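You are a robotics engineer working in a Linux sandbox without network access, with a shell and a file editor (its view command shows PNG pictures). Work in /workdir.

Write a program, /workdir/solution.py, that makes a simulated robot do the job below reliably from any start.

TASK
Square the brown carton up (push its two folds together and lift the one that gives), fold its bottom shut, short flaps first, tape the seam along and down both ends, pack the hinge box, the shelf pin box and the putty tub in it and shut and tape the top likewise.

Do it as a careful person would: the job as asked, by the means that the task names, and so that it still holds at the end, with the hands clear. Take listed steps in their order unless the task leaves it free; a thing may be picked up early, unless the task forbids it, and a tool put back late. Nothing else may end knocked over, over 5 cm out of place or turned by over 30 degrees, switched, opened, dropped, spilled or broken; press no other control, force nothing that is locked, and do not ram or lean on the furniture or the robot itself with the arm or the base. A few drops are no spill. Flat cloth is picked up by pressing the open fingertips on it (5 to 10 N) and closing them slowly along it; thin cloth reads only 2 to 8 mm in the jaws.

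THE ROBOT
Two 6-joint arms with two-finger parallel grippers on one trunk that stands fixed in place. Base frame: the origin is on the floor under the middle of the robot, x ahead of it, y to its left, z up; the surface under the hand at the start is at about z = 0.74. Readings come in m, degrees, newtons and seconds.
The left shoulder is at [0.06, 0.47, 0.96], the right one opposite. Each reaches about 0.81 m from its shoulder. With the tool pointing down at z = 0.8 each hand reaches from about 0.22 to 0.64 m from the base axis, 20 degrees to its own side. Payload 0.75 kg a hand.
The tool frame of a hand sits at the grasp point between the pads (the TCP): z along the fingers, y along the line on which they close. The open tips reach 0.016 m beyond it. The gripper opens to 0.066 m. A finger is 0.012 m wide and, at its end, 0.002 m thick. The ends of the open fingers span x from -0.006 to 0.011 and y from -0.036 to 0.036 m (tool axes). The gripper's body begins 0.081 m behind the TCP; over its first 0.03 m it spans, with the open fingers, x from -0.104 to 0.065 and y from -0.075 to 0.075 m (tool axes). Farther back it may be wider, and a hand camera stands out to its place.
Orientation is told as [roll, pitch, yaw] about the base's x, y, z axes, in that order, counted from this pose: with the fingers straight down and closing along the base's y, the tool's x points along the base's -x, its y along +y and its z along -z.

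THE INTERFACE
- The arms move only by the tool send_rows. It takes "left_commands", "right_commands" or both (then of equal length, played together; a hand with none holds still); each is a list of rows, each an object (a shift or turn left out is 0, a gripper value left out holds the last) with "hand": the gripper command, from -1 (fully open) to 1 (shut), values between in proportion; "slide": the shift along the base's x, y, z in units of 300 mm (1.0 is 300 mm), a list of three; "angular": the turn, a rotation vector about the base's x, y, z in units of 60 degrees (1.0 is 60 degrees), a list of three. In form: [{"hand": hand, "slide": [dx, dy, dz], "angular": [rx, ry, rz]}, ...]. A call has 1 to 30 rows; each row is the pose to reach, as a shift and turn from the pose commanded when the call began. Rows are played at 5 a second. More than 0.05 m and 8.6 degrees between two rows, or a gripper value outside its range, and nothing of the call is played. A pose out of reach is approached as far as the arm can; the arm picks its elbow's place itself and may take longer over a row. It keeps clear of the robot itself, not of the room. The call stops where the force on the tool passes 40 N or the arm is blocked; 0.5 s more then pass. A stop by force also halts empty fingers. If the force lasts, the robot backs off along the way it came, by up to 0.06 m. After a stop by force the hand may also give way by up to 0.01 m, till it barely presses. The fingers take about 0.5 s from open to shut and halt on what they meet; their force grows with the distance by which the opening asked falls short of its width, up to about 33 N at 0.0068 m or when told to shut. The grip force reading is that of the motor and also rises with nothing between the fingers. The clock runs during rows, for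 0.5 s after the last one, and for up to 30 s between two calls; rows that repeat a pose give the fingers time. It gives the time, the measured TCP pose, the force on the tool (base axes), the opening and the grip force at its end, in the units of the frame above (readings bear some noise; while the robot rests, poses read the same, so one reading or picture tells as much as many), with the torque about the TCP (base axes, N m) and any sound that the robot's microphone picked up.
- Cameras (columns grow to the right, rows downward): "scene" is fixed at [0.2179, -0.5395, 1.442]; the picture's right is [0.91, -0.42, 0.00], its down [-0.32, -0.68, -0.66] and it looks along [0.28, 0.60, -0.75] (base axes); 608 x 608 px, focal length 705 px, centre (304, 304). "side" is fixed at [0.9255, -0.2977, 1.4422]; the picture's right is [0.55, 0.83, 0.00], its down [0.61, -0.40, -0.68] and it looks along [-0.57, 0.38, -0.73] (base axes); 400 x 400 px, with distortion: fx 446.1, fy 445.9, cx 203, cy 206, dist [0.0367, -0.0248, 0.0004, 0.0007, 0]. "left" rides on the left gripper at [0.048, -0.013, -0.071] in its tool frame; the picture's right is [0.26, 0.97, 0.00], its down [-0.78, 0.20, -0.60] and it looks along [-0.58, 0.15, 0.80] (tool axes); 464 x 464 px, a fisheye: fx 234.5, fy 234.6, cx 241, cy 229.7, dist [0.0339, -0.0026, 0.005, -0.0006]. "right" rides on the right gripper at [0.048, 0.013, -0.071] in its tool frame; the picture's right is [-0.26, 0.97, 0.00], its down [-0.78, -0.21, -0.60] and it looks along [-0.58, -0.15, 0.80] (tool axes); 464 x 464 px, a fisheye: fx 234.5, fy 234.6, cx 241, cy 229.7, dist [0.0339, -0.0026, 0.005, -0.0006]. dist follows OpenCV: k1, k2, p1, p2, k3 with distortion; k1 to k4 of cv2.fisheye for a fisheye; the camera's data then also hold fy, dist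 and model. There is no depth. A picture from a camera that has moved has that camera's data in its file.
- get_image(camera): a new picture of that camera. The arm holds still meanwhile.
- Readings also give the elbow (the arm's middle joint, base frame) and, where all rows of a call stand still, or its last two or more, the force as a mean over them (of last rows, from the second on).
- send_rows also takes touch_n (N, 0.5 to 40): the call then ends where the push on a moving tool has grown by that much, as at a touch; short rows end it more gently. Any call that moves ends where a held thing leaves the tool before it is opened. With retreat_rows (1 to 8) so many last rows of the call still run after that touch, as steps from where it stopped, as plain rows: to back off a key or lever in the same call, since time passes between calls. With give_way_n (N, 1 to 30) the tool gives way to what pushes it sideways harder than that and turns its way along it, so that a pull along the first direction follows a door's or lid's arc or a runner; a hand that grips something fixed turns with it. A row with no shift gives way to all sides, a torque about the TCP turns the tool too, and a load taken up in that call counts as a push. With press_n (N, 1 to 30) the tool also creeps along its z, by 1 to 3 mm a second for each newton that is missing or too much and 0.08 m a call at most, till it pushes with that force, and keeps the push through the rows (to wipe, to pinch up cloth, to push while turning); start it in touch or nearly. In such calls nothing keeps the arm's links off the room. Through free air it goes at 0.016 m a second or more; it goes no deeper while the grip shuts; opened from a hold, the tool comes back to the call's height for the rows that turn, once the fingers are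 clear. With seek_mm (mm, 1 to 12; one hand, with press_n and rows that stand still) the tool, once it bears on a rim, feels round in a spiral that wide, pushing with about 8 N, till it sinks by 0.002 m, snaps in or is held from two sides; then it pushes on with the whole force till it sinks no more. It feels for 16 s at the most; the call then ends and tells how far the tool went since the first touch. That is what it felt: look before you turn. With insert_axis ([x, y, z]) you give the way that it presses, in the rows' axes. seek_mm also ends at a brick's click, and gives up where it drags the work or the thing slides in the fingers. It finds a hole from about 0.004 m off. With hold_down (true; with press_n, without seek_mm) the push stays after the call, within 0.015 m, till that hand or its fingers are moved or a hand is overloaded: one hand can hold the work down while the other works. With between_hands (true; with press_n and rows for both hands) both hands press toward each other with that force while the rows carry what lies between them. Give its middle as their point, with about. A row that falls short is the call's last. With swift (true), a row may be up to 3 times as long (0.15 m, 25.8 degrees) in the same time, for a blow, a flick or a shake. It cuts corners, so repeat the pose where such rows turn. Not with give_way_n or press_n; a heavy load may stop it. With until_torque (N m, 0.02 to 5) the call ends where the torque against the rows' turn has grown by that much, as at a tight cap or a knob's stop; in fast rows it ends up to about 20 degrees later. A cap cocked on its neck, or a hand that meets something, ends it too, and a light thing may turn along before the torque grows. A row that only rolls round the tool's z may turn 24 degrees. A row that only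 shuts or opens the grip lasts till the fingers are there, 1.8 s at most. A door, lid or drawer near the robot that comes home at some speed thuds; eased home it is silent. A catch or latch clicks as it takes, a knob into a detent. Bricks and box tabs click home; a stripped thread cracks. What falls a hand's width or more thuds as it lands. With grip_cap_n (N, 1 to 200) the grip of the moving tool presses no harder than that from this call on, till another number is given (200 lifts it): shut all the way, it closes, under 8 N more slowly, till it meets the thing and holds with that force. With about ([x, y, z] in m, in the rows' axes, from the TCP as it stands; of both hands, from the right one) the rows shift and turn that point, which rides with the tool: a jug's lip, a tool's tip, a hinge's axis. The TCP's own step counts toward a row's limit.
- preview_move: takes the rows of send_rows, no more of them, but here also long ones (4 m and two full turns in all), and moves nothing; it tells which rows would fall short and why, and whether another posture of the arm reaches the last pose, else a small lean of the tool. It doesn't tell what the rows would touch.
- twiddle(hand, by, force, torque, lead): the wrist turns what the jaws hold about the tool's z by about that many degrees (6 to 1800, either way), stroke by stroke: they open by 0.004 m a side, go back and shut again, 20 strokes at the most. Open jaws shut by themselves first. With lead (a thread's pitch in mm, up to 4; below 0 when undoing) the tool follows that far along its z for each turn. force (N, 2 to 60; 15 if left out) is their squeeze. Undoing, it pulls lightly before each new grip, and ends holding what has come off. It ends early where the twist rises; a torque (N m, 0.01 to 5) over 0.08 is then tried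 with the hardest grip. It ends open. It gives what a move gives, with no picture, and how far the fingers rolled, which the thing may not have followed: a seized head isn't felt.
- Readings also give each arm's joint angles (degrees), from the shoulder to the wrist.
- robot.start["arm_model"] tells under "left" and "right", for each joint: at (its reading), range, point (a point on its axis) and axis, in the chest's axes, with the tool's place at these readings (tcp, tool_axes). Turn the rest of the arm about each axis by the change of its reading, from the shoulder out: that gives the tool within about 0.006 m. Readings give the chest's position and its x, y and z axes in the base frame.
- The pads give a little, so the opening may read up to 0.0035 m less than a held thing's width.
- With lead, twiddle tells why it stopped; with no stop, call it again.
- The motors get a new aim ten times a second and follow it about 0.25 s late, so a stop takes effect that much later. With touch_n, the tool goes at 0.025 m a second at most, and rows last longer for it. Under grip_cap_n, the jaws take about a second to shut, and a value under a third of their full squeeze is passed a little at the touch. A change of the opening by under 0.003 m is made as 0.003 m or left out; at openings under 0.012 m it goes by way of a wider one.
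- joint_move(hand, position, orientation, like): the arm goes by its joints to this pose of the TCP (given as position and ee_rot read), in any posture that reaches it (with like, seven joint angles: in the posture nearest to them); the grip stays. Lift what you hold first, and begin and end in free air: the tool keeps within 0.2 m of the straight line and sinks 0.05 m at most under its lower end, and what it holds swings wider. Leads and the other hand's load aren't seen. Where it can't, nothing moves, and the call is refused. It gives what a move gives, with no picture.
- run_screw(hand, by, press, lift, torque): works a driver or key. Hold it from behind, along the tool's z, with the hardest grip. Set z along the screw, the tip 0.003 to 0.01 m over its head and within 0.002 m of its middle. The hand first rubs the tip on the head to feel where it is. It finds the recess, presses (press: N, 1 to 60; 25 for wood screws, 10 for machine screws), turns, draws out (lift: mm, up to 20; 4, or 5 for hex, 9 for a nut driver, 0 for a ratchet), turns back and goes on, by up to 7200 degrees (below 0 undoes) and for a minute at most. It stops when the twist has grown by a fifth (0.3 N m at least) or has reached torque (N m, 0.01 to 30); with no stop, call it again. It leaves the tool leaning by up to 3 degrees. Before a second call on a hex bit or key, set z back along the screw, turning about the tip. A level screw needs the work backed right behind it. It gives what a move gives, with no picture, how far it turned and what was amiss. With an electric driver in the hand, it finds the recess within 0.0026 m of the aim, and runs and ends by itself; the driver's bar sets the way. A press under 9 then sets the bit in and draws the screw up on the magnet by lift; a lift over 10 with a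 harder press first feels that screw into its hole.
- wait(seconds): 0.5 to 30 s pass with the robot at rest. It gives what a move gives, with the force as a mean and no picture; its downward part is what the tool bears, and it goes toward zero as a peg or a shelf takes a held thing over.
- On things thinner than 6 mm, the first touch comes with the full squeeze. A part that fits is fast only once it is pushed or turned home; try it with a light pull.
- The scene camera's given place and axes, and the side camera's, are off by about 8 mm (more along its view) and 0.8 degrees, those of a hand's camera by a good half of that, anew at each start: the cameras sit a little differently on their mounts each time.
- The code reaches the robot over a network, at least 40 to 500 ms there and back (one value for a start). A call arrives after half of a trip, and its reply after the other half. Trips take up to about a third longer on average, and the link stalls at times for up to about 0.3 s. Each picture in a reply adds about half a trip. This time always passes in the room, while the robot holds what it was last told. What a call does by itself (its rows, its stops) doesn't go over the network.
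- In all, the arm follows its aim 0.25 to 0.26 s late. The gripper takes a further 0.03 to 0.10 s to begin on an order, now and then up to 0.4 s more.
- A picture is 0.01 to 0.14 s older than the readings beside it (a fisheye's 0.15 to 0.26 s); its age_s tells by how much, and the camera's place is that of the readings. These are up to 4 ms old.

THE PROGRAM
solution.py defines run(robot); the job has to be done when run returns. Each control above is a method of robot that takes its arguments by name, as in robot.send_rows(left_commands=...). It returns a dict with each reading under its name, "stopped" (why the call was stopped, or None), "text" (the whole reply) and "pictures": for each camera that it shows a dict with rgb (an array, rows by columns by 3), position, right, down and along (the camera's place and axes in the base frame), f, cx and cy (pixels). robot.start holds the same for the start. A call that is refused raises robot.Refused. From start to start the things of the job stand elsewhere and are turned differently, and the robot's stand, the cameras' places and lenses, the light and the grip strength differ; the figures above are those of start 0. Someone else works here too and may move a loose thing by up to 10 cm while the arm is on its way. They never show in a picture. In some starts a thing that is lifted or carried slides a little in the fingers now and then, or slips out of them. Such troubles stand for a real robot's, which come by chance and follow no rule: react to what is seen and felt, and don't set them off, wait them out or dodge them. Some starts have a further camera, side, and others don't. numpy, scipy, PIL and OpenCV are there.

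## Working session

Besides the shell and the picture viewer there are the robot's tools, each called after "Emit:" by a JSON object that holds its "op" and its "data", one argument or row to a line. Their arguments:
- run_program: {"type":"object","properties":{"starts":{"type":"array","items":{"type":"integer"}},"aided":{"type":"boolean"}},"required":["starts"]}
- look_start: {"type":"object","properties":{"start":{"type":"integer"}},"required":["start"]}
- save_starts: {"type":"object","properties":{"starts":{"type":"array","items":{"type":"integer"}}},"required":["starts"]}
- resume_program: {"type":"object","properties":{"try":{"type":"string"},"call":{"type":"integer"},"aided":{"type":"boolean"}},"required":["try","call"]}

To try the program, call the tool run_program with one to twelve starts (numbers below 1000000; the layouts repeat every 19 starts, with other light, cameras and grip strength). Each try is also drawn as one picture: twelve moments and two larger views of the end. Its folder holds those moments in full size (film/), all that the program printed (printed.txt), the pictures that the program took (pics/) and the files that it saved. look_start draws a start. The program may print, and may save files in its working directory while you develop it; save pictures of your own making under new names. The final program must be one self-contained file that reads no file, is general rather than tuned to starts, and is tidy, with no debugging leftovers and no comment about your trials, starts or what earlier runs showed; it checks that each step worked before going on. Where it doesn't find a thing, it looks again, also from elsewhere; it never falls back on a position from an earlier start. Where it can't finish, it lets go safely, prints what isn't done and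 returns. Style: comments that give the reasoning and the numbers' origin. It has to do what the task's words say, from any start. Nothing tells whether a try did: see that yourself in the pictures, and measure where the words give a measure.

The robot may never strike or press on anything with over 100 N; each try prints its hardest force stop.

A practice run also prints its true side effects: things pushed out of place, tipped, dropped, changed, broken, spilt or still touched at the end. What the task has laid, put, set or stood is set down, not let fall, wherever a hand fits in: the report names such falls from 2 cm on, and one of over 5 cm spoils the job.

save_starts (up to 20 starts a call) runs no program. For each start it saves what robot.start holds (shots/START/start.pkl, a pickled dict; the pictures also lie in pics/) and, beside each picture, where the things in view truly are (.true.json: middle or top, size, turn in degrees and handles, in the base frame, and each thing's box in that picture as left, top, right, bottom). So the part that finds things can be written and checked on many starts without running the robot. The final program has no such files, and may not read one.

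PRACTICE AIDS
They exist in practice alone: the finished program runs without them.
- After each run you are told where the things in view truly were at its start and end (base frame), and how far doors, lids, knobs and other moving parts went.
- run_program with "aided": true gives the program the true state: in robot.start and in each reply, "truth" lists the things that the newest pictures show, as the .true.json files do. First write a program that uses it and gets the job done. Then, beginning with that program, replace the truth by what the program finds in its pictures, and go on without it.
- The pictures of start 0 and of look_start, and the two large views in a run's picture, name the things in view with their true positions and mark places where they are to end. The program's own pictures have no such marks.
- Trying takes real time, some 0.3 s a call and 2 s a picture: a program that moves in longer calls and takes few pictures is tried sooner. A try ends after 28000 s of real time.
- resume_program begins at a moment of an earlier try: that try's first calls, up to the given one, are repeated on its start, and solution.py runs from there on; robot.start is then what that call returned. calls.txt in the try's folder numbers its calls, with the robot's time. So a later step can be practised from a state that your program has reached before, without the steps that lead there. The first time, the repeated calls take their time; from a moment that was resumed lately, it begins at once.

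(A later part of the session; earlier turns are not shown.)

```bash
cd /workdir && cat src/a_geom.py src/b_vision.py src/c_motion.py
```

```text
import math
from collections import namedtuple
from contextlib import contextmanager, suppress
from itertools import product

import cv2
import numpy as np
from scipy.optimize import least_squares, minimize
from scipy.spatial.transform import Rotation, Slerp

# ---------------------------------------------------------------- geometry
HANDS = ("left", "right")
SIDE = {"left": 1, "right": -1}          # sign of y on each arm's own side
X, Y, Z = np.eye(3)
DOWN = np.diag([-1.0, 1.0, -1.0])        # tool axes at roll = pitch = yaw = 0
TABLE = 0.74
TIP = 0.016                              # the fingertips reach this far beyond the TCP


def vec(*a):
    return np.array(a, float)


def unit(v):
    return np.asarray(v, float) / np.linalg.norm(v, axis=-1, keepdims=True)


def sin(deg):
    return math.sin(math.radians(deg))


def cos(deg):
    return math.cos(math.radians(deg))


def atan2(y, x):
    return math.degrees(math.atan2(y, x))


def acos(c):
    return math.degrees(math.acos(max(-1.0, min(1.0, c))))


def wrap(deg, period=360):
    return (deg + period / 2) % period - period / 2


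def turn(rotvec):
    """Rotation matrix of a rotation vector in degrees, as in turn(30 * Z)."""
    return cv2.Rodrigues(np.radians(np.asarray(rotvec, float)))[0]


def turn_of(R):
    return Rotation.from_matrix(R).as_rotvec(degrees=True)


# ---------------------------------------------------------------- arm kinematics
# Link lengths and ranges are those of robot.start["arm_model"]; the left arm mirrors the right.
SHOULDER = vec(0.06, -0.47, 0.96)
UPPER_ARM, FOREARM, WRIST_TO_TCP, ELBOW_KINK = 0.3059, 0.300, 0.1997, 11.31
JOINT_MIN = vec(-175, -104, 2, -175, -105, -175)
JOINT_MAX = vec(175, 70, 178, 175, 126, 175)


def mirror(hand, p, R):
    M = np.diag([1.0, -SIDE[hand], 1.0])
    return M @ p, M @ R @ M


def forward(hand, q):
    """TCP position and tool axes at six joint angles."""
    plane = turn(q[0] * Z)
    upper = plane @ turn((q[1] + ELBOW_KINK - 90) * Y)
    fore = plane @ turn((q[1] + q[2] - 90) * Y)
    G = fore @ turn(q[3] * X) @ turn(q[4] * Y) @ turn(q[5] * X)
    p = SHOULDER + UPPER_ARM * upper[:, 0] + FOREARM * fore[:, 0] + WRIST_TO_TCP * G[:, 0]
    return mirror(hand, p, np.stack([-G[:, 2], G[:, 1], G[:, 0]], 1))


def inverse(hand, p, R, near):
    """Joint angles (elbow up) for a TCP pose; of the two wrist postures the one closer to near."""
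    p, R = mirror(hand, p, R)
    d = p - WRIST_TO_TCP * R[:, 2] - SHOULDER
    span = min(np.linalg.norm(d), UPPER_ARM + FOREARM - 0.003)      # never quite stretched
    rise = atan2(d[2], math.hypot(d[0], d[1]))
    upper = rise + acos((UPPER_ARM**2 + span**2 - FOREARM**2) / (2 * UPPER_ARM * span))
    fore = rise - acos((FOREARM**2 + span**2 - UPPER_ARM**2) / (2 * FOREARM * span))
    arm = [atan2(d[1], d[0]), 90 - upper - ELBOW_KINK, upper + ELBOW_KINK - fore]
    F = turn(arm[0] * Z) @ turn(-fore * Y)
    z = F.T @ R[:, 2]
    roll, bend = atan2(z[1], -z[2]), acos(z[0])
    y = (F @ turn(roll * X) @ turn(bend * Y)).T @ R[:, 1]
    spin = atan2(y[2], y[1])
    both = vec(*arm, roll, bend, spin), vec(*arm, wrap(roll + 180), -bend, wrap(spin + 180))
    return min(both, key=lambda q: np.abs(q - near).sum())


def jacobian(hand, q):
    """Shift (m) and turn (radians) of the TCP per degree of each joint, 6 x 6."""
    p, R = forward(hand, q)
    columns = []
    for step in 0.01 * np.eye(6):
        p1, R1 = forward(hand, q + step)
        W = R1 @ R.T
        columns.append(np.r_[p1 - p, W[2, 1], W[0, 2], W[1, 0]] / 0.01)
    return np.stack(columns, 1)


# ---------------------------------------------------------------- pictures
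class View:
    """One picture of a hand's fisheye camera, with the joint readings it was taken at."""

    def __init__(self, hand, data, joints, error, cast=None):
        self.hand, self.joints = hand, joints
        self.focal, self.centre = vec(data["f"], data["fy"]), vec(data["cx"], data["cy"]) - 0.5
        self.lens = np.r_[np.asarray(data["dist"], float)[::-1], 1.0]
        u, _, vt = np.linalg.svd(np.stack([data["right"], data["down"], data["along"]], 1))
        p, R = forward(hand, joints)
        self.mount = R.T @ (np.asarray(data["position"]) - p), R.T @ u @ vt
        self.place(error)
        rgb = np.asarray(data["rgb"], np.float32)
        self.cast = self.table_tint(rgb) if cast is None else cast
        # The lit table, a picture's upper quartile, now reads 1, 1, 1 in any light and camera.
        self.rgb = rgb / np.float32(self.cast * np.percentile(rgb[..., 1], 75))

    def place(self, error):
        """error: six joint offsets, then the mount's turn (degrees) and shift (mm)."""
        p, R = forward(self.hand, self.joints + error[:6])
        self.p = p + R @ (self.mount[0] + error[9:] / 1000)
        self.R = R @ turn(error[6:9]) @ self.mount[1]

    def table_tint(self, rgb):
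        """The camera's colour cast, from the grey table."""
        spots = np.stack(np.meshgrid(np.arange(0.21, 0.62, 0.01), np.arange(-0.5, 0.5, 0.01), [TABLE]), -1)
        uv = self.pixel(spots.reshape(-1, 3))
        seen = sample(rgb, uv[self.inside(uv)])
        seen = seen[seen.max(1) > 0.4 * np.percentile(rgb.max(2), 90)]
        seen = seen[np.ptp(seen, axis=1) < 0.22 * seen.max(1)]
        return np.median(seen / seen[:, 1:2], 0) if len(seen) > 30 else np.ones(3)

    def pixel(self, points):
        c = (points - self.p) @ self.R
        r = np.hypot(c[..., 0], c[..., 1]) + 1e-12
        angle = np.minimum(np.arctan2(r, c[..., 2]), 1.9)
        return c[..., :2] * (angle * np.polyval(self.lens, angle**2) / r)[..., None] * self.focal + self.centre

    def ray(self, uv):
        xy = (uv - self.centre) / self.focal
        r = np.linalg.norm(xy, axis=-1, keepdims=True) + 1e-12
        angle = r
        for _ in range(10):
            angle = r / np.polyval(self.lens, angle**2)
        return np.concatenate([xy * np.sin(angle) / r, np.cos(angle)], -1) @ self.R.T

    def inside(self, uv, margin=3):
        """Within the 464 px picture and the lens's circle of light."""
        lit = np.linalg.norm((uv - self.centre) / self.focal, axis=-1) < 1.1
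        return lit & (uv > margin).all(-1) & (uv < 463 - margin).all(-1)


def sample(image, uv):
    """The image's values at pixel places of any shape."""
    flat = uv.reshape(-1, 2).astype(np.float32)
    rows = np.resize(flat, (len(flat) // 1000 + 1, 1000, 2))       # cv2 limits a map's width
    out = cv2.remap(image, rows, None, cv2.INTER_LINEAR)
    return out.reshape(-1, *image.shape[2:])[:len(flat)].reshape(*uv.shape[:-1], *image.shape[2:])


def warmth(rgb):
    """About 0 on the table, 0.3 on card, over 0.45 on tape; shade changes it little."""
    return (rgb[..., 0] - rgb[..., 2]) / (rgb[..., 0] + rgb[..., 2] + 0.1)


# ---------------------------------------------------------------- the flat carton
LONG, SHORT, BOARD = 0.22, 0.15, 0.0035      # walls between their creases; the card's thickness
HALF_HEIGHT, FLAP = 0.051, 0.076             # long walls; the short ones are a card's thickness lower
FLAT_HALF = (LONG + SHORT) / 2


def flat_outline():
    """Points and outward normals on the flat carton's upper rim, about its middle (folds at -y, +y)."""
    slot = SHORT - FLAT_HALF
    rim = []
    for y in np.linspace(-0.175, 0.175, 30):
        if abs(y - slot) > 0.01:
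            rim += [(s * (HALF_HEIGHT + FLAP - BOARD * (y < slot)), y, s, 0) for s in (1, -1)]
    for x in np.linspace(-0.115, 0.115, 24):
        if abs(abs(x) - HALF_HEIGHT) > 0.007:
            rim += [(x, s * (FLAT_HALF - 0.003 * (abs(x) > HALF_HEIGHT)), 0, s) for s in (1, -1)]
    rim = np.array(rim)
    # The upper layer gapes by 2 degrees from the right fold to the slot and lies level from there.
    z = TABLE + 2 * BOARD + sin(2) * np.minimum(rim[:, 1] + FLAT_HALF, SHORT)
    return np.c_[rim[:, :2], z], np.c_[rim[:, 2:], 0 * z]


def rough_flat(views):
    """x, y, yaw of the biggest brown patch on the table, or None if it isn't the carton's size."""
    step = 0.004
    grid = np.stack(np.meshgrid(np.arange(0.17, 0.64, step), np.arange(-0.4, 0.4, step), [TABLE + 0.01]), -1)[:, :, 0]
    votes = 0
    for view in views:
        uv = view.pixel(grid)
        rgb = sample(view.rgb, uv)
        brown = (warmth(rgb) > 0.11) & (warmth(rgb) < 0.42)
        votes = votes + view.inside(uv) * (rgb.max(-1) > 0.55) * (2.0 * brown - 1)
    mask = cv2.morphologyEx(np.uint8(cv2.blur(votes, (5, 5)) > 0), cv2.MORPH_OPEN,
                            cv2.getStructuringElement(cv2.MORPH_ELLIPSE, (35, 35)))
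    patches = cv2.findContours(mask, cv2.RETR_EXTERNAL, cv2.CHAIN_APPROX_NONE)[0]
    if not patches:
        return None
    middle, size, yaw = cv2.minAreaRect(max(patches, key=cv2.contourArea))
    if abs(max(size) * step - 2 * FLAT_HALF) > 0.05 or abs(min(size) * step - 2 * (HALF_HEIGHT + FLAP)) > 0.05:
        return None
    return np.r_[grid[0, 0, :2] + step * vec(*middle), wrap(yaw + 90 * (size[0] > size[1]), 180)]


def outline_marks(view, points, normals, reach):
    """Where, within reach px across each rim point, brown gives way to table: (kept, pixel, normal)."""
    uv = view.pixel(points)
    along = unit(view.pixel(points + 0.001 * np.cross(Z, normals)) - uv)
    out = along[:, ::-1] * (1, -1)
    out *= np.sign(np.sum(out * (view.pixel(points + 0.001 * normals) - uv), 1))[:, None]
    steps = np.arange(-reach - 8, reach + 8.1, 0.5)
    line = uv[:, None] + steps[:, None] * out[:, None]
    rgb = sample(view.rgb, line)
    kernel = np.r_[np.arange(1, 7), 0, -np.arange(6, 0, -1)] / 21
    drop = cv2.filter2D(np.clip(warmth(rgb) / 0.3, 0, 1), -1, kernel[None])
    best = 16 + np.argmax(drop[:, 16:-16] - 0.2 * np.abs(steps[16:-16]) / reach, 1)
    rows = np.arange(len(uv))
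    # Something black beyond the edge is a finger or an arm in front of the carton.
    kept = (drop[rows, best] > 0.3) & (rgb[rows, best + 14].max(1) > 0.55) & view.inside(line[rows, best], 6)
    return kept, line[rows, best][kept], out[kept]


def fingertip_marks(views):
    """Both open fingertips of one hand: (points in the tool frame, the pixels that show them)."""
    view = views[0]
    view.place(np.zeros(12))
    p, R = forward(view.hand, view.joints)
    # Only the fingers are black in every picture.
    black = np.max([cv2.blur(v.rgb.max(2), (3, 3)) for v in views], 0) < 0.55
    black = np.argwhere(black)[:, ::-1]
    points, found = FINGERTIPS * (1, SIDE[view.hand], 1), []
    for point in points:
        uv = view.pixel(p + R @ point)
        close = black[np.linalg.norm(black - uv, axis=1) < 45]
        ahead = close @ unit(uv - view.pixel(p + R @ (point - 0.02 * Z)))
        found.append(close[ahead > ahead.max() - 12].mean(0) if len(close) else uv)
    return points, np.array(found)


# Middle of the last 12 px of each open finger's outline in the left hand's tool frame.
FINGERTIPS = np.array([(0.0054, -0.0358, 0.012), (0.0053, 0.0327, 0.010)])
# Expected sizes of the joints' offsets (the tool is "2 to 6 degrees" off) and of the mount's errors.
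ERROR_SPREAD = vec(1.5, 1.5, 1.5, 2.5, 2.5, 2.5, 0.4, 0.4, 0.4, 3, 3, 3)


def calibrate(views, flat):
    """Both arms' errors and the flat carton's x, y, yaw, such that its rim fits in all pictures."""
    points, normals = flat_outline()
    by_hand = [[view for view in views if view.hand == hand] for hand in HANDS]
    fingers = [(own[0], *fingertip_marks(own)) for own in by_hand]

    def placed(x):
        errors = {"left": x[3:15], "right": x[15:]}
        for view in views:
            view.place(errors[view.hand])
        R = turn(x[2] * Z)
        return errors, points @ R.T + vec(x[0], x[1], 0) / 1000, normals @ R.T

    def misfit(x):
        errors, rim, _ = placed(x)
        across = [np.sum((view.pixel(rim[kept]) - uv) * out, 1) for view, (kept, uv, out) in zip(views, marks)]
        for view, tips, uv in fingers:
            p, R = forward(view.hand, view.joints + errors[view.hand][:6])
            across += [(view.pixel(p + tips @ R.T) - uv).ravel() / 4] * 24     # trusted to about 1 px
        return np.concatenate(across + [x[3:] / np.tile(ERROR_SPREAD, 2)] * 4)

    x = np.r_[flat * (1000, 1000, 1), np.zeros(24)]
    for reach in (28, 16, 8, 4, 3):
        _, rim, outward = placed(x)
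        marks = [outline_marks(view, rim, outward, reach) for view in views]
        x = least_squares(misfit, x, loss="soft_l1", f_scale=reach / 4, max_nfev=8).x
    return placed(x)[0], x[:3] / (1000, 1000, 1)


# ---------------------------------------------------------------- moving
# Degrees by which each joint's command has to differ from its goal: the sag under the arm's
# own weight, and the lead that it takes to overcome the joint's friction.
SAG = vec(0, -0.9, -0.4, 0, 0, 0)
FRICTION = vec(0.13, 0.6, 0.45, 0.22, 0.24, 0.18)
GIVE = vec(0.72, 0.17, 0.22, 0.9, 0.45, 0.9)     # degrees that each joint yields per N m
OPEN, SHUT = -1.0, 1.0

# Fingertip position and tool axes as they truly are, and the force that the tips are to exert there.
Pose = namedtuple("Pose", "p R push", defaults=[np.zeros(3)])


def opening(width):
    """The gripper command for this gap between the fingers."""
    return max(OPEN, (0.03 - width) / 0.04)


class Hindered(Exception):
    """A move was cut short, or a step saw that it could not go on. It may be tried afresh."""


class Unfinished(Exception):
    """A step could not be done."""


class Arm:
    """Turns true poses into commands, and readings into true poses."""

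    def __init__(self, hand):
        self.hand = hand
        self.error, self.cast = np.zeros(12), None      # see View
        self.trim = np.zeros(6)           # what settling has added; it fades as the arm moves on
        self.lead = np.zeros(6)           # -1 to 1: the way that each joint last moved
        self.point, self.frame = TIP * Z, np.eye(3)      # what poses refer to, in the tool frame

    def read(self, reply):
        R = Rotation.from_euler("xyz", reply[self.hand + "_ee_rot"], degrees=True).as_matrix() @ DOWN
        self.reading = vec(*reply[self.hand + "_position"]), R
        self.joints = inverse(self.hand, *self.reading, np.delete(reply[self.hand + "_joint angles"], 2))
        self.force = vec(*reply[self.hand + "_wrist_force"])
        self.twist = vec(*reply[self.hand + "_moment"]) @ R[:, 2]
        self.width = reply[self.hand + "_width"]

    @property
    def tips(self):
        p, R = forward(self.hand, self.joints + self.error[:6])
        return Pose(p + TIP * R[:, 2], R)

    @property
    def pose(self):
        p, R = forward(self.hand, self.joints + self.error[:6])
        return Pose(p + R @ self.point, R @ self.frame)

    @property
    def miss(self):
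        return np.linalg.norm(self.pose.p - self.aim.p)

    def steer(self, thing=None):
        """From now on poses are those of a held thing that is at this pose now, or of the bare tips."""
        p, R = forward(self.hand, self.joints + self.error[:6])
        self.point, self.frame = (R.T @ (thing.p - p), R.T @ thing.R) if thing else (TIP * Z, np.eye(3))
        p, R = forward(self.hand, self.goal + self.error[:6])
        self.aim = Pose(p + R @ self.point, R @ self.frame, self.aim.push)

    def hold_here(self):
        """After a stop the robot counts its rows from the measured pose."""
        self.sent, self.aim, self.goal = self.reading, self.pose, self.joints

    def joints_for(self, pose, wrist=None):
        R, near = pose.R @ self.frame.T, np.r_[self.goal[:3], wrist] if wrist else self.goal
        return inverse(self.hand, pose.p - R @ self.point, R, near) - self.error[:6]

    def command_for(self, pose):
        goal = self.joints_for(pose)
        self.lead = np.clip(self.lead + (goal - self.goal) / 0.15, -1, 1)
        self.trim = self.trim * math.exp(-np.abs(goal - self.goal).max() / 25)
        self.aim, self.goal = pose, goal
        command = goal + SAG + self.trim + self.lead * FRICTION
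        if pose.push.any():
            wrench = np.r_[pose.push, np.cross(pose.R @ self.frame.T @ self.point, pose.push)]
            command = command + GIVE * np.degrees(wrench @ jacobian(self.hand, goal))
        return forward(self.hand, np.clip(command, JOINT_MIN + 0.5, JOINT_MAX - 0.5))

    def rows_for(self, poses, grip):
        p0, R0 = self.sent
        rows = []
        for pose in poses:
            p, R = self.sent = self.command_for(pose)
            rows.append({"slide": ((p - p0) / 0.3).tolist(), "angular": (turn_of(R @ R0.T) / 60).tolist()})
            if grip is not None:
                rows[-1]["hand"] = float(grip)
        return rows

    def correct(self):
        miss = self.goal - self.joints
        self.lead = np.where(np.abs(miss) > 0.15, np.sign(miss), self.lead)
        self.trim = np.clip(self.trim + 0.6 * miss, -1.5, 1.5)


def between(a, b, count):
    share = np.arange(1, count + 1) / count
    turns = Slerp([0, 1], Rotation.from_matrix([a.R, b.R]))(share).as_matrix()
    return [Pose(a.p + s * (b.p - a.p), R, a.push + s * (b.push - a.push)) for s, R in zip(share, turns)]


class Body:
    def __init__(self, robot):
        self.robot = robot
        self.arms = {hand: Arm(hand) for hand in HANDS}
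        self.left, self.right = self.arms.values()
        self.heard = ""                   # sounds since this was last emptied
        self.unsure = set(HANDS)          # hands of which the last commanded pose isn't known
        self.read(robot.start)
        for arm in self.arms.values():
            arm.hold_here()

    def read(self, reply):
        for arm in self.arms.values():
            arm.read(reply)
        self.heard += str(reply.get("heard") or "")
        return reply

    def call(self, control, **arguments):
        """Raises Hindered unless the robot did all of it."""
        try:
            reply = self.read(control(**arguments))
            stop, short = reply["stopped"], [key for key in reply if "out of reach" in key]
        except self.robot.Refused as refusal:
            stop, short = None, [str(refusal)]
        if stop or short:
            self.unsure.update(HANDS if short else ())
            for arm in self.arms.values():
                arm.hold_here()
            raise Hindered(stop or short[0])

    def jump(self, hand, pose, wrist=None):
        """Go by the joints. Unlike rows this names an absolute pose, so the command is known afterwards."""
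        arm = self.arms[hand]
        if wrist:
            arm.goal = np.r_[arm.goal[:3], wrist]
        p, R = arm.sent = arm.command_for(pose)
        rpy = Rotation.from_matrix(R @ DOWN).as_euler("xyz", degrees=True)
        self.call(self.robot.joint_move, hand=hand, position=p.tolist(), orientation=rpy.tolist(),
                  like=np.insert(arm.goal, 2, 0).tolist())
        self.unsure.discard(hand)

    def swing_wrist(self, hand, pose, wrist):
        """Into the posture nearest to these wrist angles. The robot doesn't always find a way at once."""
        for higher in 0.01, 0.02, 0.04:
            with suppress(Hindered):
                return self.jump(hand, pose._replace(p=pose.p + higher * Z), wrist)
        return self.jump(hand, pose, wrist)

    def move(self, speed=0.15, grip=None, left=None, right=None, within=math.inf, **options):
        """Take one hand, or both in step, through a pose or a list of poses, to within so far of the last."""
        ways = {hand: way if isinstance(way, list) else [way] for hand, way in zip(HANDS, (left, right)) if way}
        for hand in sorted(self.unsure & set(ways)):
            self.jump(hand, self.arms[hand].pose)
        poses = {hand: [] for hand in ways}
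        for leg in zip(*(zip([self.arms[hand].aim] + way, way) for hand, way in ways.items())):
            # Five rows a second; 5 degrees or 5 N a row leave room for the lead under the limit of 8.6 degrees.
            count = max(max(np.linalg.norm(b.p - a.p) * 5 / speed,
                            (np.linalg.norm(turn_of(b.R @ a.R.T)) + np.linalg.norm(b.push - a.push)) / 5)
                        for a, b in leg)
            for hand, (a, b) in zip(ways, leg):
                poses[hand] += between(a, b, max(1, math.ceil(count - 1e-6)))
        for first in range(0, max(map(len, poses.values())), 30):
            rows = {hand + "_commands": self.arms[hand].rows_for(poses[hand][first:first + 30], grip) for hand in ways}
            self.call(self.robot.send_rows, **rows, **options)
        for arm in map(self.arms.get, ways):
            if arm.miss > within:
                raise Hindered(f"the {arm.hand} hand has slipped or is caught, {arm.miss:.3f} m from its aim")

    def go(self, grip=None, **ways):
        """A move through free air, which is begun afresh if it is cut short."""
        for _ in range(2):
            with self.attempt(*ways):
                return self.move(grip=grip, **ways)
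        return self.move(grip=grip, **ways)

    def settle(self, *hands, within=0.0015):
        """In free air: take out what the soft joints still miss their aim by."""
        for _ in range(4):
            off = [arm for arm in map(self.arms.get, hands) if arm.miss > within]
            if not off:
                return
            for arm in off:
                arm.correct()
            self.move(**{arm.hand: arm.aim for arm in off})

    def grip(self, hand, value, **options):
        self.move(grip=value, **{hand: self.arms[hand].aim}, **options)

    def pause(self, seconds):
        self.read(self.robot.wait(seconds=seconds))

    def look(self, *hands):
        """Pictures lag by up to 0.26 s, so the arms first come to rest."""
        self.pause(0.5)
        views = []
        for arm in map(self.arms.get, hands):
            data = self.robot.get_image(camera=arm.hand)["pictures"][arm.hand]
            views.append(View(arm.hand, data, arm.joints, arm.error, arm.cast))
            arm.cast = views[-1].cast
        return views

    def withdraw(self, *hands):
        """Back along the fingers, then up to over the standing carton's flaps."""
        for hand in hands:
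            p, R, _ = self.arms[hand].pose
            back = p - 0.03 * R[:, 2]
            with suppress(Hindered):
                self.move(0.06, **{hand: [Pose(back, R), Pose(vec(*back[:2], max(back[2], 1.02)), R)]})

    @contextmanager
    def attempt(self, *hands):
        """If the work within is hindered, these hands get clear; the caller then looks how things stand."""
        try:
            yield
        except Hindered as reason:
            print("Backing off:", reason)
            self.withdraw(*hands)
```

```bash
cd /workdir && cat src/e_shut.py src/g_pack.py; cat dev.py
```

```text
# ---------------------------------------------------------------- folding
def at_short_flap(carton, hand, lean, off=0, z=-0.01, push=0):
    """The lower fingertip braces the wall under the crease; the upper one sweeps the flap as the hand rises."""
    s, R = SIDE[hand], leaning(hand, lean, 0, -15)
    return carton.pose(vec(0.025, s * (END + off), z) - s * 0.034 * R[:, 1], R, push * R[:, 2])


def crease_short_flaps(body, carton):
    both(body, at_short_flap, carton, [(30, 0.08, 0.08), (60, 0.045)], grip=OPEN)
    body.settle(*HANDS)
    both(body, at_short_flap, carton, [(60, 0.03)] + [(lean, 0, -0.01, 4) for lean in (60, 45, 30, 15, 5)], speed=0.04)
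    body.pause(SETTING)
    both(body, at_short_flap, carton, [(10, 0.018, 0.03), (40, 0.06, 0.03)])


def gap_at_corner(angle, inset):
    """Across and up from the fingertip on the short flap to the one on the long flap."""
    radius = np.interp(angle, (0, 30), (0.04, 0.06))
    return inset + BOARD - radius * sin(angle), (radius * cos(angle) + 0.005) / sin(57)


def at_corner(carton, hand, angle, down=0, out=0, up=0, inset=0.037):
    """One fingertip pins the short flap; the hand rolls about it, so that the other sweeps a long flap."""
    s, gap = SIDE[hand], gap_at_corner(angle, inset)
    R = leaning(hand, 57, s * atan2(*gap))
    to_middle = -s * (min(0.066, math.hypot(*gap)) / 2 + 0.002) * R[:, 1] - 0.0035 * R[:, 0]
    return carton.pose(vec(s * (SHORT / 2 - inset), s * (0.085 + out), up - 0.005) + to_middle, R, -down * Z)


def catch_short_flaps(body, carton):
    both(body, at_corner, carton, [(-14, 0, 0.075, 0.05)], grip=OPEN)
    body.settle(*HANDS)
    both(body, at_corner, carton, [(-14, 0, 0, 0.03), (-14, 2), (-14, 10)], speed=0.05)
    both(body, at_corner, carton, [(angle, 10) for angle in (0, 10, 20, 30)])
    for angle in (40, 50, 58):
        both(body, at_corner, carton, [(angle, 10)], grip=opening(math.hypot(*gap_at_corner(angle, 0.037))))
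    body.pause(SETTING)
    both(body, at_corner, carton, [(30, 8), (10, 8), (-14, 8), (-14, 0)], grip=OPEN)
    both(body, at_corner, carton, [(-14, 0, 0.003, 0.02, 0.047), (-14, 0, 0.05, 0.05, 0.05)], speed=0.04)


def on_long_flap(carton, hand, angle, push=0, up=0):
    s, R = SIDE[hand], leaning(hand, 45, 0, -12)
    along, out = vec(-s * sin(angle), 0, cos(angle)), vec(s * cos(angle), 0, sin(angle))
    crease = vec(s * (SHORT + BOARD) / 2, -s * 0.007, up)
    return carton.pose(crease + 0.053 * along + 0.005 * out - 0.0035 * R[:, 0], R, -push * out)


def crease_long_flaps(body, carton):
    both(body, on_long_flap, carton, [(5, 0, 0.05)], grip=SHUT)
    body.settle(*HANDS)
    both(body, on_long_flap, carton, [(5,)] + [(angle, min(5, angle / 8)) for angle in range(20, 91, 10)], speed=0.04)
    # Stiff card keeps the tips high; they get 0.7 N more for each millimetre of that.
    body.move(**{hand: on_long_flap(carton, hand, 90, np.clip(5 + 700 * (arm.pose.p - arm.aim.p)[2], 5, 10))
                 for hand, arm in body.arms.items()})
    body.pause(SETTING)
    both(body, on_long_flap, carton, [(70,), (50,), (35, 0, 0.03)], speed=0.06)


def fold_shut(body, carton, bench):
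    """Creased card springs back by two fifths, so the flaps are folded in three stages. The long ones end
    as a roof at about 50 degrees over the short ones, which one hand can then press flat."""
    for _ in range(9):
        if carton.long >= 45:
            return carton
        carton = shift(body, carton, bench, bench.middle, (0.03, 0.035, 13))
        if carton.long >= 15:
            stage, hoped = crease_long_flaps, carton._replace(short=85, long=50)
        elif carton.short >= 30:
            stage, hoped = catch_short_flaps, carton._replace(short=85, long=25)
        else:
            stage, hoped = crease_short_flaps, carton._replace(short=55)
        with body.attempt(*HANDS):
            stage(body, carton)
        carton = find_carton(body, hoped, carton)
    raise Unfinished("the flaps do not stay folded")


# ---------------------------------------------------------------- packing
def over_good(good, top, up=0):
    """Across its width at its middle, 8 mm deep, with the hand pitched as it will be in the carton."""
    yaw = -70 if good.colour is yellow else wrap(atan2(top.R[1, 0], top.R[0, 0]) + 45, 180) - 45
    R = turn(yaw * Z) @ leaning("left", 0, 0, -good.pitch)
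    return Pose(top.p + (up - 0.008) * Z - 0.0035 * R[:, 0], R)


def in_carton(carton, good, z):
    """The gripper's 0.15 m rail goes in along the seam, so the hand tilts to reach toward an end. Its pitch keeps
    the bracket high. The good enters midway between the long flaps, then moves on to make room for the camera."""
    x, y = good.berth
    return carton.pose(vec(np.interp(z, (0.035, 0.075), (x, x - 0.016)), y, z), leaning("left", -280 * y, 0, -good.pitch))


def holds(body, good):
    """A box that has tumbled is held across its height."""
    return any(abs(body.left.width - size) < 0.006 for size in good.size[1:])


def pick_up(body, good, far):
    body.move(left=[over_good(good, far, 0.2), over_good(good, far, 0.06)])
    top, contrast = fit_good(body.look("left"), good)
    if contrast < SURE or np.linalg.norm(top.p - far.p) > 0.035:
        raise Hindered(f"the {good.name} is no longer where it was seen")
    body.move(0.06, left=over_good(good, top, 0.02))
    body.settle("left")
    body.move(0.04, left=over_good(good, top), within=0.007)
    body.settle("left", within=0.002)
    body.grip("left", SHUT, grip_cap_n=14)      # light card and thin plastic
    if not holds(body, good) or Sight(body.look("left"), good.colour).offset(top.p + good_faces(good) @ top.R.T) > 0.014:
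        body.grip("left", OPEN)
        raise Hindered(f"the jaws missed the {good.name}")
    body.move(0.12, left=over_good(good, top, 0.2))


def put_in(body, carton, good):
    """The bracket comes to rest on the far flap with the good about a centimetre over the floor."""
    body.move(0.12, left=in_carton(carton, good, 0.13))
    body.settle("left")
    body.move(0.06, left=[in_carton(carton, good, z) for z in (0.075, 0.035, 0.13 * abs(good.berth[1]) - 0.072)])
    if not holds(body, good):
        raise Hindered(f"the {good.name} has slipped out")
    body.grip("left", opening(good.size[1] + 0.01))
    body.move(0.08, left=[in_carton(carton, good, z) for z in (0.035, 0.13)])


def pack(body, carton, bench, good):
    for _ in range(5):
        carton, packed = shift(body, carton, bench, bench.for_packing, (0.03, 0.035, 13)), False
        body.go(right=Pose(vec(0.39, carton.y - 0.26, 1.07), leaning("right", 42, 0, 6)))
        try:
            top = find_good(body, good)
        except Unfinished:
            if lies_inside(overlook(body, carton.y), carton, good):      # it slipped out over the carton
                return carton
            raise
        with body.attempt("left"):
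            pick_up(body, good, top)
        for _ in range(3):
            if holds(body, good):
                with body.attempt("left"):
                    view = body.look("right")
                    if Sight(view, card).offset(carton.faces()) > 0.012:      # someone has moved it
                        carton, _ = fit_carton(view, [carton])
                    put_in(body, carton, good)
                    packed = True
        body.grip("left", OPEN, grip_cap_n=200)
        carton = find_carton(body, carton)
        if packed:
            return carton
    raise Unfinished(f"the {good.name} is not in the carton")


# ---------------------------------------------------------------- the job
def run(robot):
    body = Body(robot)
    to_do = ["square the carton up", "fold the bottom shut", "tape the bottom",
             *(f"pack the {good.name}" for good in GOODS), "fold the top shut", "tape the top"]
    try:
        for _ in job(body):
            print("Done:", to_do.pop(0))
    except (Unfinished, Hindered) as reason:
        print(f"Gave up, as {reason}. Not done:", "; ".join(to_do))
    body.right.steer()
    body.withdraw(*HANDS)


def job(body):
    """Yields after each of the task's steps."""
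    carton, bench = survey(body), Bench(body)
    carton = square_up(body, carton, bench)
    yield
    carton = tip_over(body, carton, bench)
    carton = fold_shut(body, carton, bench)
    yield
    carton = seal(body, carton, bench)
    yield
    for _ in range(2):
        carton = tip_over(body, carton, bench)
    for good in GOODS:
        carton = pack(body, carton, bench, good)
        yield
    carton = fold_shut(body, carton, bench)
    yield
    seal(body, carton, bench)
    yield
import glob,pickle,sys,time
for f in sorted(glob.glob('/workdir/src/*.py')): exec(compile(open(f).read(),f,'exec'))
import builtins
for _k, _v in list(globals().items()):
    if isinstance(_v, type) and _v.__module__ == __name__: _v.__module__ = 'builtins'; setattr(builtins, _k, _v)
np.set_printoptions(precision=2,suppress=True,linewidth=170)
def rpy2R(rpy): return Rotation.from_euler('xyz', rpy, degrees=True).as_matrix() @ DOWN
def img(v): return np.ascontiguousarray(np.clip(v.rgb*140,0,255).astype(np.uint8)[...,::-1])
def tile(ims,cols,f='/workdir/v/a.png',s=1):
    ims=list(ims)+[ims[0]*0]*(-len(ims)%cols)
    m=np.vstack([np.hstack(ims[i:i+cols]) for i in range(0,len(ims),cols)]); cv2.imwrite(f,cv2.resize(m,None,fx=s,fy=s,interpolation=cv2.INTER_AREA))
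def path_q(hand, poses, q0=None):
    q = vec(40,0,90,0,80,30) if q0 is None else q0; out=[]; far=0
    P=[poses[0]]
    for a,b in zip(poses,poses[1:]): P+=between(a,b,max(1,int(max(np.linalg.norm(turn_of(b.R@a.R.T))/2,np.linalg.norm(a.p-b.p)/.01))))
    for p in P:
        q=inverse(hand,p.p-TIP*p.R[:,2],p.R,q); out.append(q); far=max(far,np.linalg.norm(forward(hand,q)[0]-(p.p-TIP*p.R[:,2])))
    return np.array(out),far
def show_q(tag,hand,poses,q0=None):
    Q,far=path_q(hand,poses,q0)
    print(tag,hand[0],'start',Q[0].round(),'end',Q[-1].round(),'margin',np.minimum(Q-JOINT_MIN,JOINT_MAX-Q).min(0).round(),'min|q6|',np.abs(Q[:,4]).min().round(),'step',np.abs(np.diff(Q,axis=0)).max().round(),'FAR' if far>1e-4 else '')
    return Q[-1]
def V(p): return View(p['cam'],p['data'],p['joints'],p['error'],p.get('cast',vec(.98,1,.94)))
def over(v,faces,vote=None,crop=True):
    m=next(Sight.masks(type('s',(),{'views':[v]}),faces)); i=img(v) if vote is None else cv2.cvtColor(np.uint8(127+127*vote),cv2.COLOR_GRAY2BGR)
    i[m>cv2.erode(m,np.ones((3,3)))]=(255,0,255) if vote is not None else (0,255,0)
    return cv2.resize(i[0:260,100:360] if crop else i,(400,400),interpolation=cv2.INTER_AREA if not crop else cv2.INTER_LINEAR)
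def pics(*runs):
    out=[]
    for D in [D for r in runs for D in sorted(glob.glob(f'runs/{r}'+'*'*('_' not in r)))]:
        if not glob.glob(D+'/pics.pkl'): continue
        P=pickle.load(open(D+'/pics.pkl','rb')); F=sorted([f for f in glob.glob(D+'/pics/*.png') if '/000_' not in f],key=lambda f:int(f.split('/')[-1].split('_')[0]))
        for i,p in enumerate(P):
            if 'rgb' not in p['data']: p['data']['rgb']=cv2.imread(F[i-len(P)])[...,::-1]
            out.append((D[5:],p))
    return out
def gun_true(G0,truth):
    t=truth['red tape gun']; c=np.array(t['centre']); h=np.array(t['handles'][0])
    def res(x):
        G=turn(x)@G0
        return np.r_[(G@vec(0.0931,0.0176,0)-(c-h))*1000, wrap(atan2(G[1,0],G[0,0])-t['yaw'])*math.hypot(G[0,0],G[1,0])*1.5, (acos(G[2,2])-t['tilt'])*1.5, x*0.005]
    G=turn(least_squares(res,np.ones(3)).x)@G0
    return Pose((h+c-G@vec(0.0931,0.0176,0))/2+G@vec(.2346,-.033,0),G)
```

```bash
cd /workdir && sed -n '/^\[3[5-9][0-9]\]/,$p' runs/069_start28/log.txt | cut -c1-170 | head -80
```

```text
[356] shift:17 (376 -11) 43  s85 l50 w90 err(2 -2 -1) q0.81 BT=51 FT=51 LT=87 RT=87
[359] find_gun:6 (492 -290) 17 r0/1 q0.51 err(7 -3 -0)
[363] take_gun:5 (487 -293) 17 r0/1 q0.76 err(1 -7 0)
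[374] MOVED red tape gun (457 -313 771) (357 -244 769) t 0 seal:6<job:17
[374] STOP seal:6<job:17 stopped in row 18 (right hand): the held thing left the tool; the commanded pose is now the measured
[374] PRINT Backing off: stopped in row 18 (right hand): the held thing left the tool; the commanded pose is now the measured one
[381] find_gun:6 (397 -249) -21 r0/1 q0.74 err(2 -3 0)
[384] find_gun:6 (395 -249) -21 r0/1 q0.83 err(-1 -2 -0)
[387] find_gun:6 (397 -250) -21 r0/1 q0.81 err(2 -4 0)
[390] find_gun:6 (395 -247) -47 r0/1 q0.85 err(-49 -25 0)
[390] find_gun:9 (396 -249) -21 r0/4 q0.80 err(0 -2 -0)
[395] take_gun:5 (396 -249) -21 r0/1 q0.71 err(1 -2 0)
[401]   offset take_gun:17 20
[401] PRINT Backing off: the jaws missed their place on the tape gun
[407] find_gun:6 (397 -249) -21 r0/1 q0.76 err(3 -2 0)
[410] find_gun:6 (394 -249) -21 r0/1 q0.86 err(-1 -2 -0)
[413] find_gun:6 (397 -250) -21 r0/1 q0.80 err(2 -4 -0)
[416] find_gun:6 (395 -247) -79 r0/1 q0.85 err(-116 -22 0)
[416] find_gun:9 (396 -249) -21 r0/4 q0.80 err(1 -2 -0)
[421] take_gun:5 (396 -249) -21 r0/1 q0.70 err(2 -2 0)
[429]   offset take_gun:17 32
[429] PRINT Backing off: the jaws missed their place on the tape gun
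[435] find_gun:6 (396 -249) -21 r0/1 q0.76 err(2 -2 0)
[438] find_gun:6 (394 -250) -21 r0/1 q0.85 err(-1 -3 -0)
[441] find_gun:6 (397 -250) -21 r0/1 q0.81 err(3 -3 -0)
[444] find_gun:6 (395 -247) -81 r0/1 q0.85 err(-119 -21 0)
[444] find_gun:9 (395 -249) -21 r0/4 q0.80 err(1 -2 -0)
[449] take_gun:5 (395 -250) -21 r0/1 q0.68 err(0 -4 0)
[456]   offset take_gun:17 32
[456] PRINT Backing off: the jaws missed their place on the tape gun
[462] find_gun:6 (395 -251) -21 r0/1 q0.76 err(1 -4 0)
[465] find_gun:6 (392 -250) -21 r0/1 q0.84 err(-1 -3 0)
[468] find_gun:6 (395 -252) -21 r0/1 q0.83 err(2 -5 0)
[471] find_gun:6 (393 -248) -84 r0/1 q0.85 err(-126 -19 -0)
[471] find_gun:9 (394 -250) -20 r0/4 q0.81 err(1 -3 0)
[476] take_gun:5 (394 -250) -20 r0/1 q0.70 err(1 -3 0)
[483]   offset take_gun:17 35
[483] PRINT Backing off: the jaws missed their place on the tape gun
[489] find_gun:6 (394 -251) -20 r0/1 q0.77 err(1 -2 -0)
[492] find_gun:6 (392 -251) -20 r0/1 q0.87 err(-1 -2 -0)
[495] find_gun:6 (396 -251) -20 r0/1 q0.82 err(3 -2 0)
[498] find_gun:6 (393 -249) 1 r0/1 q0.81 err(28 34 0)
[498] find_gun:9 (394 -250) -20 r0/4 q0.80 err(2 -0 0)
[503] take_gun:5 (394 -251) -20 r0/1 q0.69 err(1 -2 -0)
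[509]   offset take_gun:17 17
[509] PRINT Backing off: the jaws missed their place on the tape gun
[515] find_gun:6 (394 -252) -19 r0/1 q0.71 err(3 -1 0)
[518] find_gun:6 (391 -252) -19 r0/1 q0.85 err(-1 -2 0)
[521] find_gun:6 (394 -253) -20 r0/1 q0.81 err(2 -4 -0)
[524] find_gun:6 (382 -84) 93 r0/1 q0.54 err(-35 366 0)
[524] find_gun:9 (393 -251) -19 r0/4 q0.79 err(1 -1 -0)
[529] take_gun:5 (393 -251) -19 r0/1 q0.69 err(1 -1 0)
[539]   offset take_gun:17 27
[539] PRINT Backing off: the jaws missed their place on the tape gun
[545] find_gun:6 (393 -251) -19 r0/1 q0.76 err(2 -1 0)
[548] find_gun:6 (393 -251) -19 r0/1 q0.83 err(2 -0 0)
[551] find_gun:6 (395 -252) -20 r0/1 q0.81 err(4 -2 -0)
[554] find_gun:6 (392 -250) -56 r0/1 q0.83 err(-70 -29 -0)
[554] find_gun:9 (393 -252) -19 r0/4 q0.81 err(2 -1 -0)
[559] take_gun:5 (393 -252) -20 r0/1 q0.70 err(1 -2 0)
[567]   offset take_gun:17 32
[567] PRINT Backing off: the jaws missed their place on the tape gun
[573] find_gun:6 (393 -252) -18 r0/1 q0.76 err(2 -1 0)
[576] find_gun:6 (392 -252) -19 r0/1 q0.85 err(-0 -2 -0)
[579] find_gun:6 (394 -255) -20 r0/1 q0.78 err(0 -6 0)
[582] find_gun:6 (392 -251) -19 r0/1 q0.82 err(1 -0 -0)
[582] find_gun:9 (393 -253) -19 r0/4 q0.79 err(0 -3 -0)
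[587] take_gun:5 (393 -252) -19 r0/1 q0.69 err(1 -1 -0)
[593]   offset take_gun:17 29
[593] PRINT Backing off: the jaws missed their place on the tape gun
[599] find_gun:6 (393 -252) -19 r0/1 q0.79 err(1 -2 -0)
[602] find_gun:6 (392 -254) -19 r0/1 q0.84 err(-1 -4 0)
[605] find_gun:6 (394 -253) -19 r0/1 q0.82 err(2 -3 -0)
[608] find_gun:6 (392 -251) -43 r0/1 q0.78 err(-46 -26 0)
[608] find_gun:9 (393 -252) -19 r0/4 q0.80 err(1 -2 -0)
[613] take_gun:5 (393 -252) -18 r0/1 q0.71 err(1 -2 0)
[620]   offset take_gun:17 30
[620] PRINT Backing off: the jaws missed their place on the tape gun
[623] PRINT Gave up, as the tape gun does not go back in its place. Not done: tape the top
```

```bash
cd /workdir && cat calls.py t42.py hp.py jn.py | head -80; ls runs/069_start28 runs/069_start28/film
```

```text
from dev import *
D=sorted(glob.glob('/workdir/runs/'+sys.argv[1]+'*'))[-1]; lo,hi=map(int,sys.argv[2:4]); keys=sys.argv[4:]
def mm(v): return '(' + ' '.join(f'{a * 1000:.0f}' for a in v) + ')'
for c in pickle.load(open(D+'/calls.pkl','rb')):
    if lo<=c['n']<=hi:
        r=c['rep']; T={t['name'].replace('brown carton ',''):t for t in r.get('truth') or []}; o=[]
        for h in HANDS:
            a=Arm(h); a.__dict__.update(c['arms'][h]); a.read(r); o.append(h[0].upper()+mm(a.pose.p)+'e'+mm(a.pose.p-a.aim.p)+'F'+mm(a.force/1000)+f'w{a.width*1000:.0f}')
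        print(c['n'],*o,*[k[:9]+'='+(f"{t['now']:.0f}" if 'now' in t else mm(t['centre'])+f"y{t['yaw']:.0f}t{t['tilt']}") for k,t in sorted(T.items()) if any(q in k for q in keys)],r.get('heard') or '',r.get('stopped') or '')
from dev import *
def mm(v): return '(' + ' '.join(f'{a * 1000:.0f}' for a in v) + ')'
D=sorted(glob.glob('/workdir/runs/'+sys.argv[1]+'*'))[-1]; lo,hi=map(int,sys.argv[2:4]); last=None
for c in pickle.load(open(D+'/calls.pkl','rb')):
    if lo<=c['n']<=hi:
        r=c['rep']; T={t['name']:t for t in r.get('truth') or []}
        a=Arm('right'); a.__dict__.update(c['arms']['right']); a.read(r)
        if 'red tape gun' not in T: continue
        t=T['red tape gun']; now=np.r_[t['centre'],t['handles'][0],t['tilt']/500]
        if last is None or np.abs(now-last).max()>.005:
            print(c['n'],c['where'][:22],'tips',mm(a.tips.p),'handle',mm(t['handles'][0]),'c',mm(t['centre']),f"y{t['yaw']:.0f} t{t['tilt']}",'F',mm(a.force/1000),'w',round(a.width*1000),r.get('heard') or ''); last=now
"""python3 hp.py RUN[_startN] tagpart[/cam] | n | lo-hi ... [F] -> v/a.png of upper-middle crops (F=full)"""
from dev import *
full='F' in sys.argv; ims=[]
for D,p in pics(sys.argv[1]):
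    for a in sys.argv[2:]:
        t,_,c=a.partition('/'); r=t.split('-')
        if (int(r[0])<=p['n']<=int(r[-1]) if r[0].isdigit() else t in p['tag']) and p['cam'].startswith(c):
            i=np.asarray(p['data']['rgb'])[...,::-1]; ims.append((i if full else i[0:260,100:360],f"{D[9:]} {p['n']} {p['tag'][:14]} {p['cam'][0]}"))
s=400 if len(ims)<=8 else 266 if len(ims)<=24 else 200
tile([cv2.putText(cv2.resize(i,(s,s),interpolation=cv2.INTER_AREA),t,(3,14),0,.45,(0,255,255)) for i,t in ims],min(1600//s,len(ims)))
from dev import *
D=sorted(glob.glob('/workdir/runs/'+sys.argv[1]+'*'))[-1]; lo,hi=map(int,sys.argv[2:4]); h=sys.argv[4]
for c in pickle.load(open(D+'/calls.pkl','rb')):
    if lo<=c['n']<=hi: print(c['n'],c['where'][:30],np.delete(c['rep'][h+'_joint angles'],2).round(),c['arms'][h]['goal'].round(),round(c['rep']['time_s'],1),np.array(c['rep'][h+'_moment']))
runs/069_start28:
calls.pkl
calls.txt
film
film.png
log.txt
mark_106.pkl
mark_119.pkl
mark_127.pkl
mark_194.pkl
mark_209.pkl
mark_218.pkl
mark_229.pkl
mark_254.pkl
mark_283.pkl
mark_310.pkl
mark_318.pkl
mark_335.pkl
mark_348.pkl
mark_356.pkl
mark_38.pkl
mark_68.pkl
mark_76.pkl
mark_85.pkl
mark_93.pkl
pics
pics.pkl
printed.txt
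solution.py

runs/069_start28/film:
00_0s.png
01_34s.png
02_74s.png
03_131s.png
04_193s.png
05_268s.png
06_377s.png
07_522s.png
08_725s.png
09_847s.png
10_992s.png
11_1130s.png
```

```bash
cd /workdir && python3 calls.py 069_start28 361 376 gun | cut -c45-; python3 calls.py 069_start28 394 403 gun | cut -c45-; python3 hp.py 069_start28 390 395 401 429 F
```

```text
419 -341 817)e(1 0 -0)F(1 0 2)w45 red tape =(454 -309 769)y18t0  
418 -341 816)e(1 -0 -1)F(0 1 2)w45 red tape =(454 -309 769)y18t0  
14 -344 792)e(1 -1 0)F(0 -0 1)w45 red tape =(454 -309 769)y18t0  
10 -344 791)e(-2 -1 -1)F(-1 0 1)w45 red tape =(454 -309 769)y18t0  
14 -342 793)e(2 2 1)F(-3 -1 2)w45 red tape =(454 -309 769)y18t0  
12 -344 791)e(-1 -0 -1)F(2 -0 1)w45 red tape =(454 -309 769)y18t0  
2 -342 745)e(-0 1 0)F(0 -1 5)w45 red tape =(454 -309 769)y18t0  
0 -343 745)e(-2 1 -2)F(4 1 -4)w45 red tape =(454 -309 769)y18t0  
14 -345 748)e(2 -1 1)F(0 0 -4)w45 red tape =(454 -309 769)y18t0  
15 -345 749)e(2 -1 2)F(1 1 -0)w22 red tape =(457 -313 771)y18t3  
415 -345 749)e(3 -2 2)F(1 1 -0)w22 red tape =(457 -314 771)y18t3  
497 -305 775)e(60 -10 9)F(0 -1 0)w0 red tape =(357 -244 769)y-20t0  stopped in row 18 (right hand): the held thing left the tool; the commanded pose is now the measured one
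497 -305 775)e(-0 0 -0)F(-0 0 -0)w0 red tape =(357 -244 769)y-20t0  
379 -222 904)e(0 0 1)F(5 1 -4)w45 red tape =(357 -244 769)y-20t0  
308 -242 824)e(2 1 1)F(-1 -0 2)w45 red tape =(357 -244 769)y-20t0  
306 -243 799)e(1 0 1)F(-1 0 2)w45 red tape =(357 -244 769)y-20t0  
6 -242 752)e(1 1 1)F(0 -0 2)w45 red tape =(357 -244 769)y-20t0  
305 -244 753)e(-0 -0 -0)F(2 3 -4)w45 red tape =(357 -244 769)y-20t0  
05 -244 754)e(-0 -0 -0)F(3 2 0)w22 red tape =(357 -244 769)y-20t0  
05 -244 754)e(-0 -0 -0)F(2 2 -1)w22 red tape =(357 -244 769)y-20t0  
05 -243 754)e(-0 0 0)F(2 3 -4)w45 red tape =(357 -244 769)y-20t0  
305 -244 921)e(-0 -1 1)F(1 1 -3)w45 red tape =(357 -244 769)y-20t0  
```

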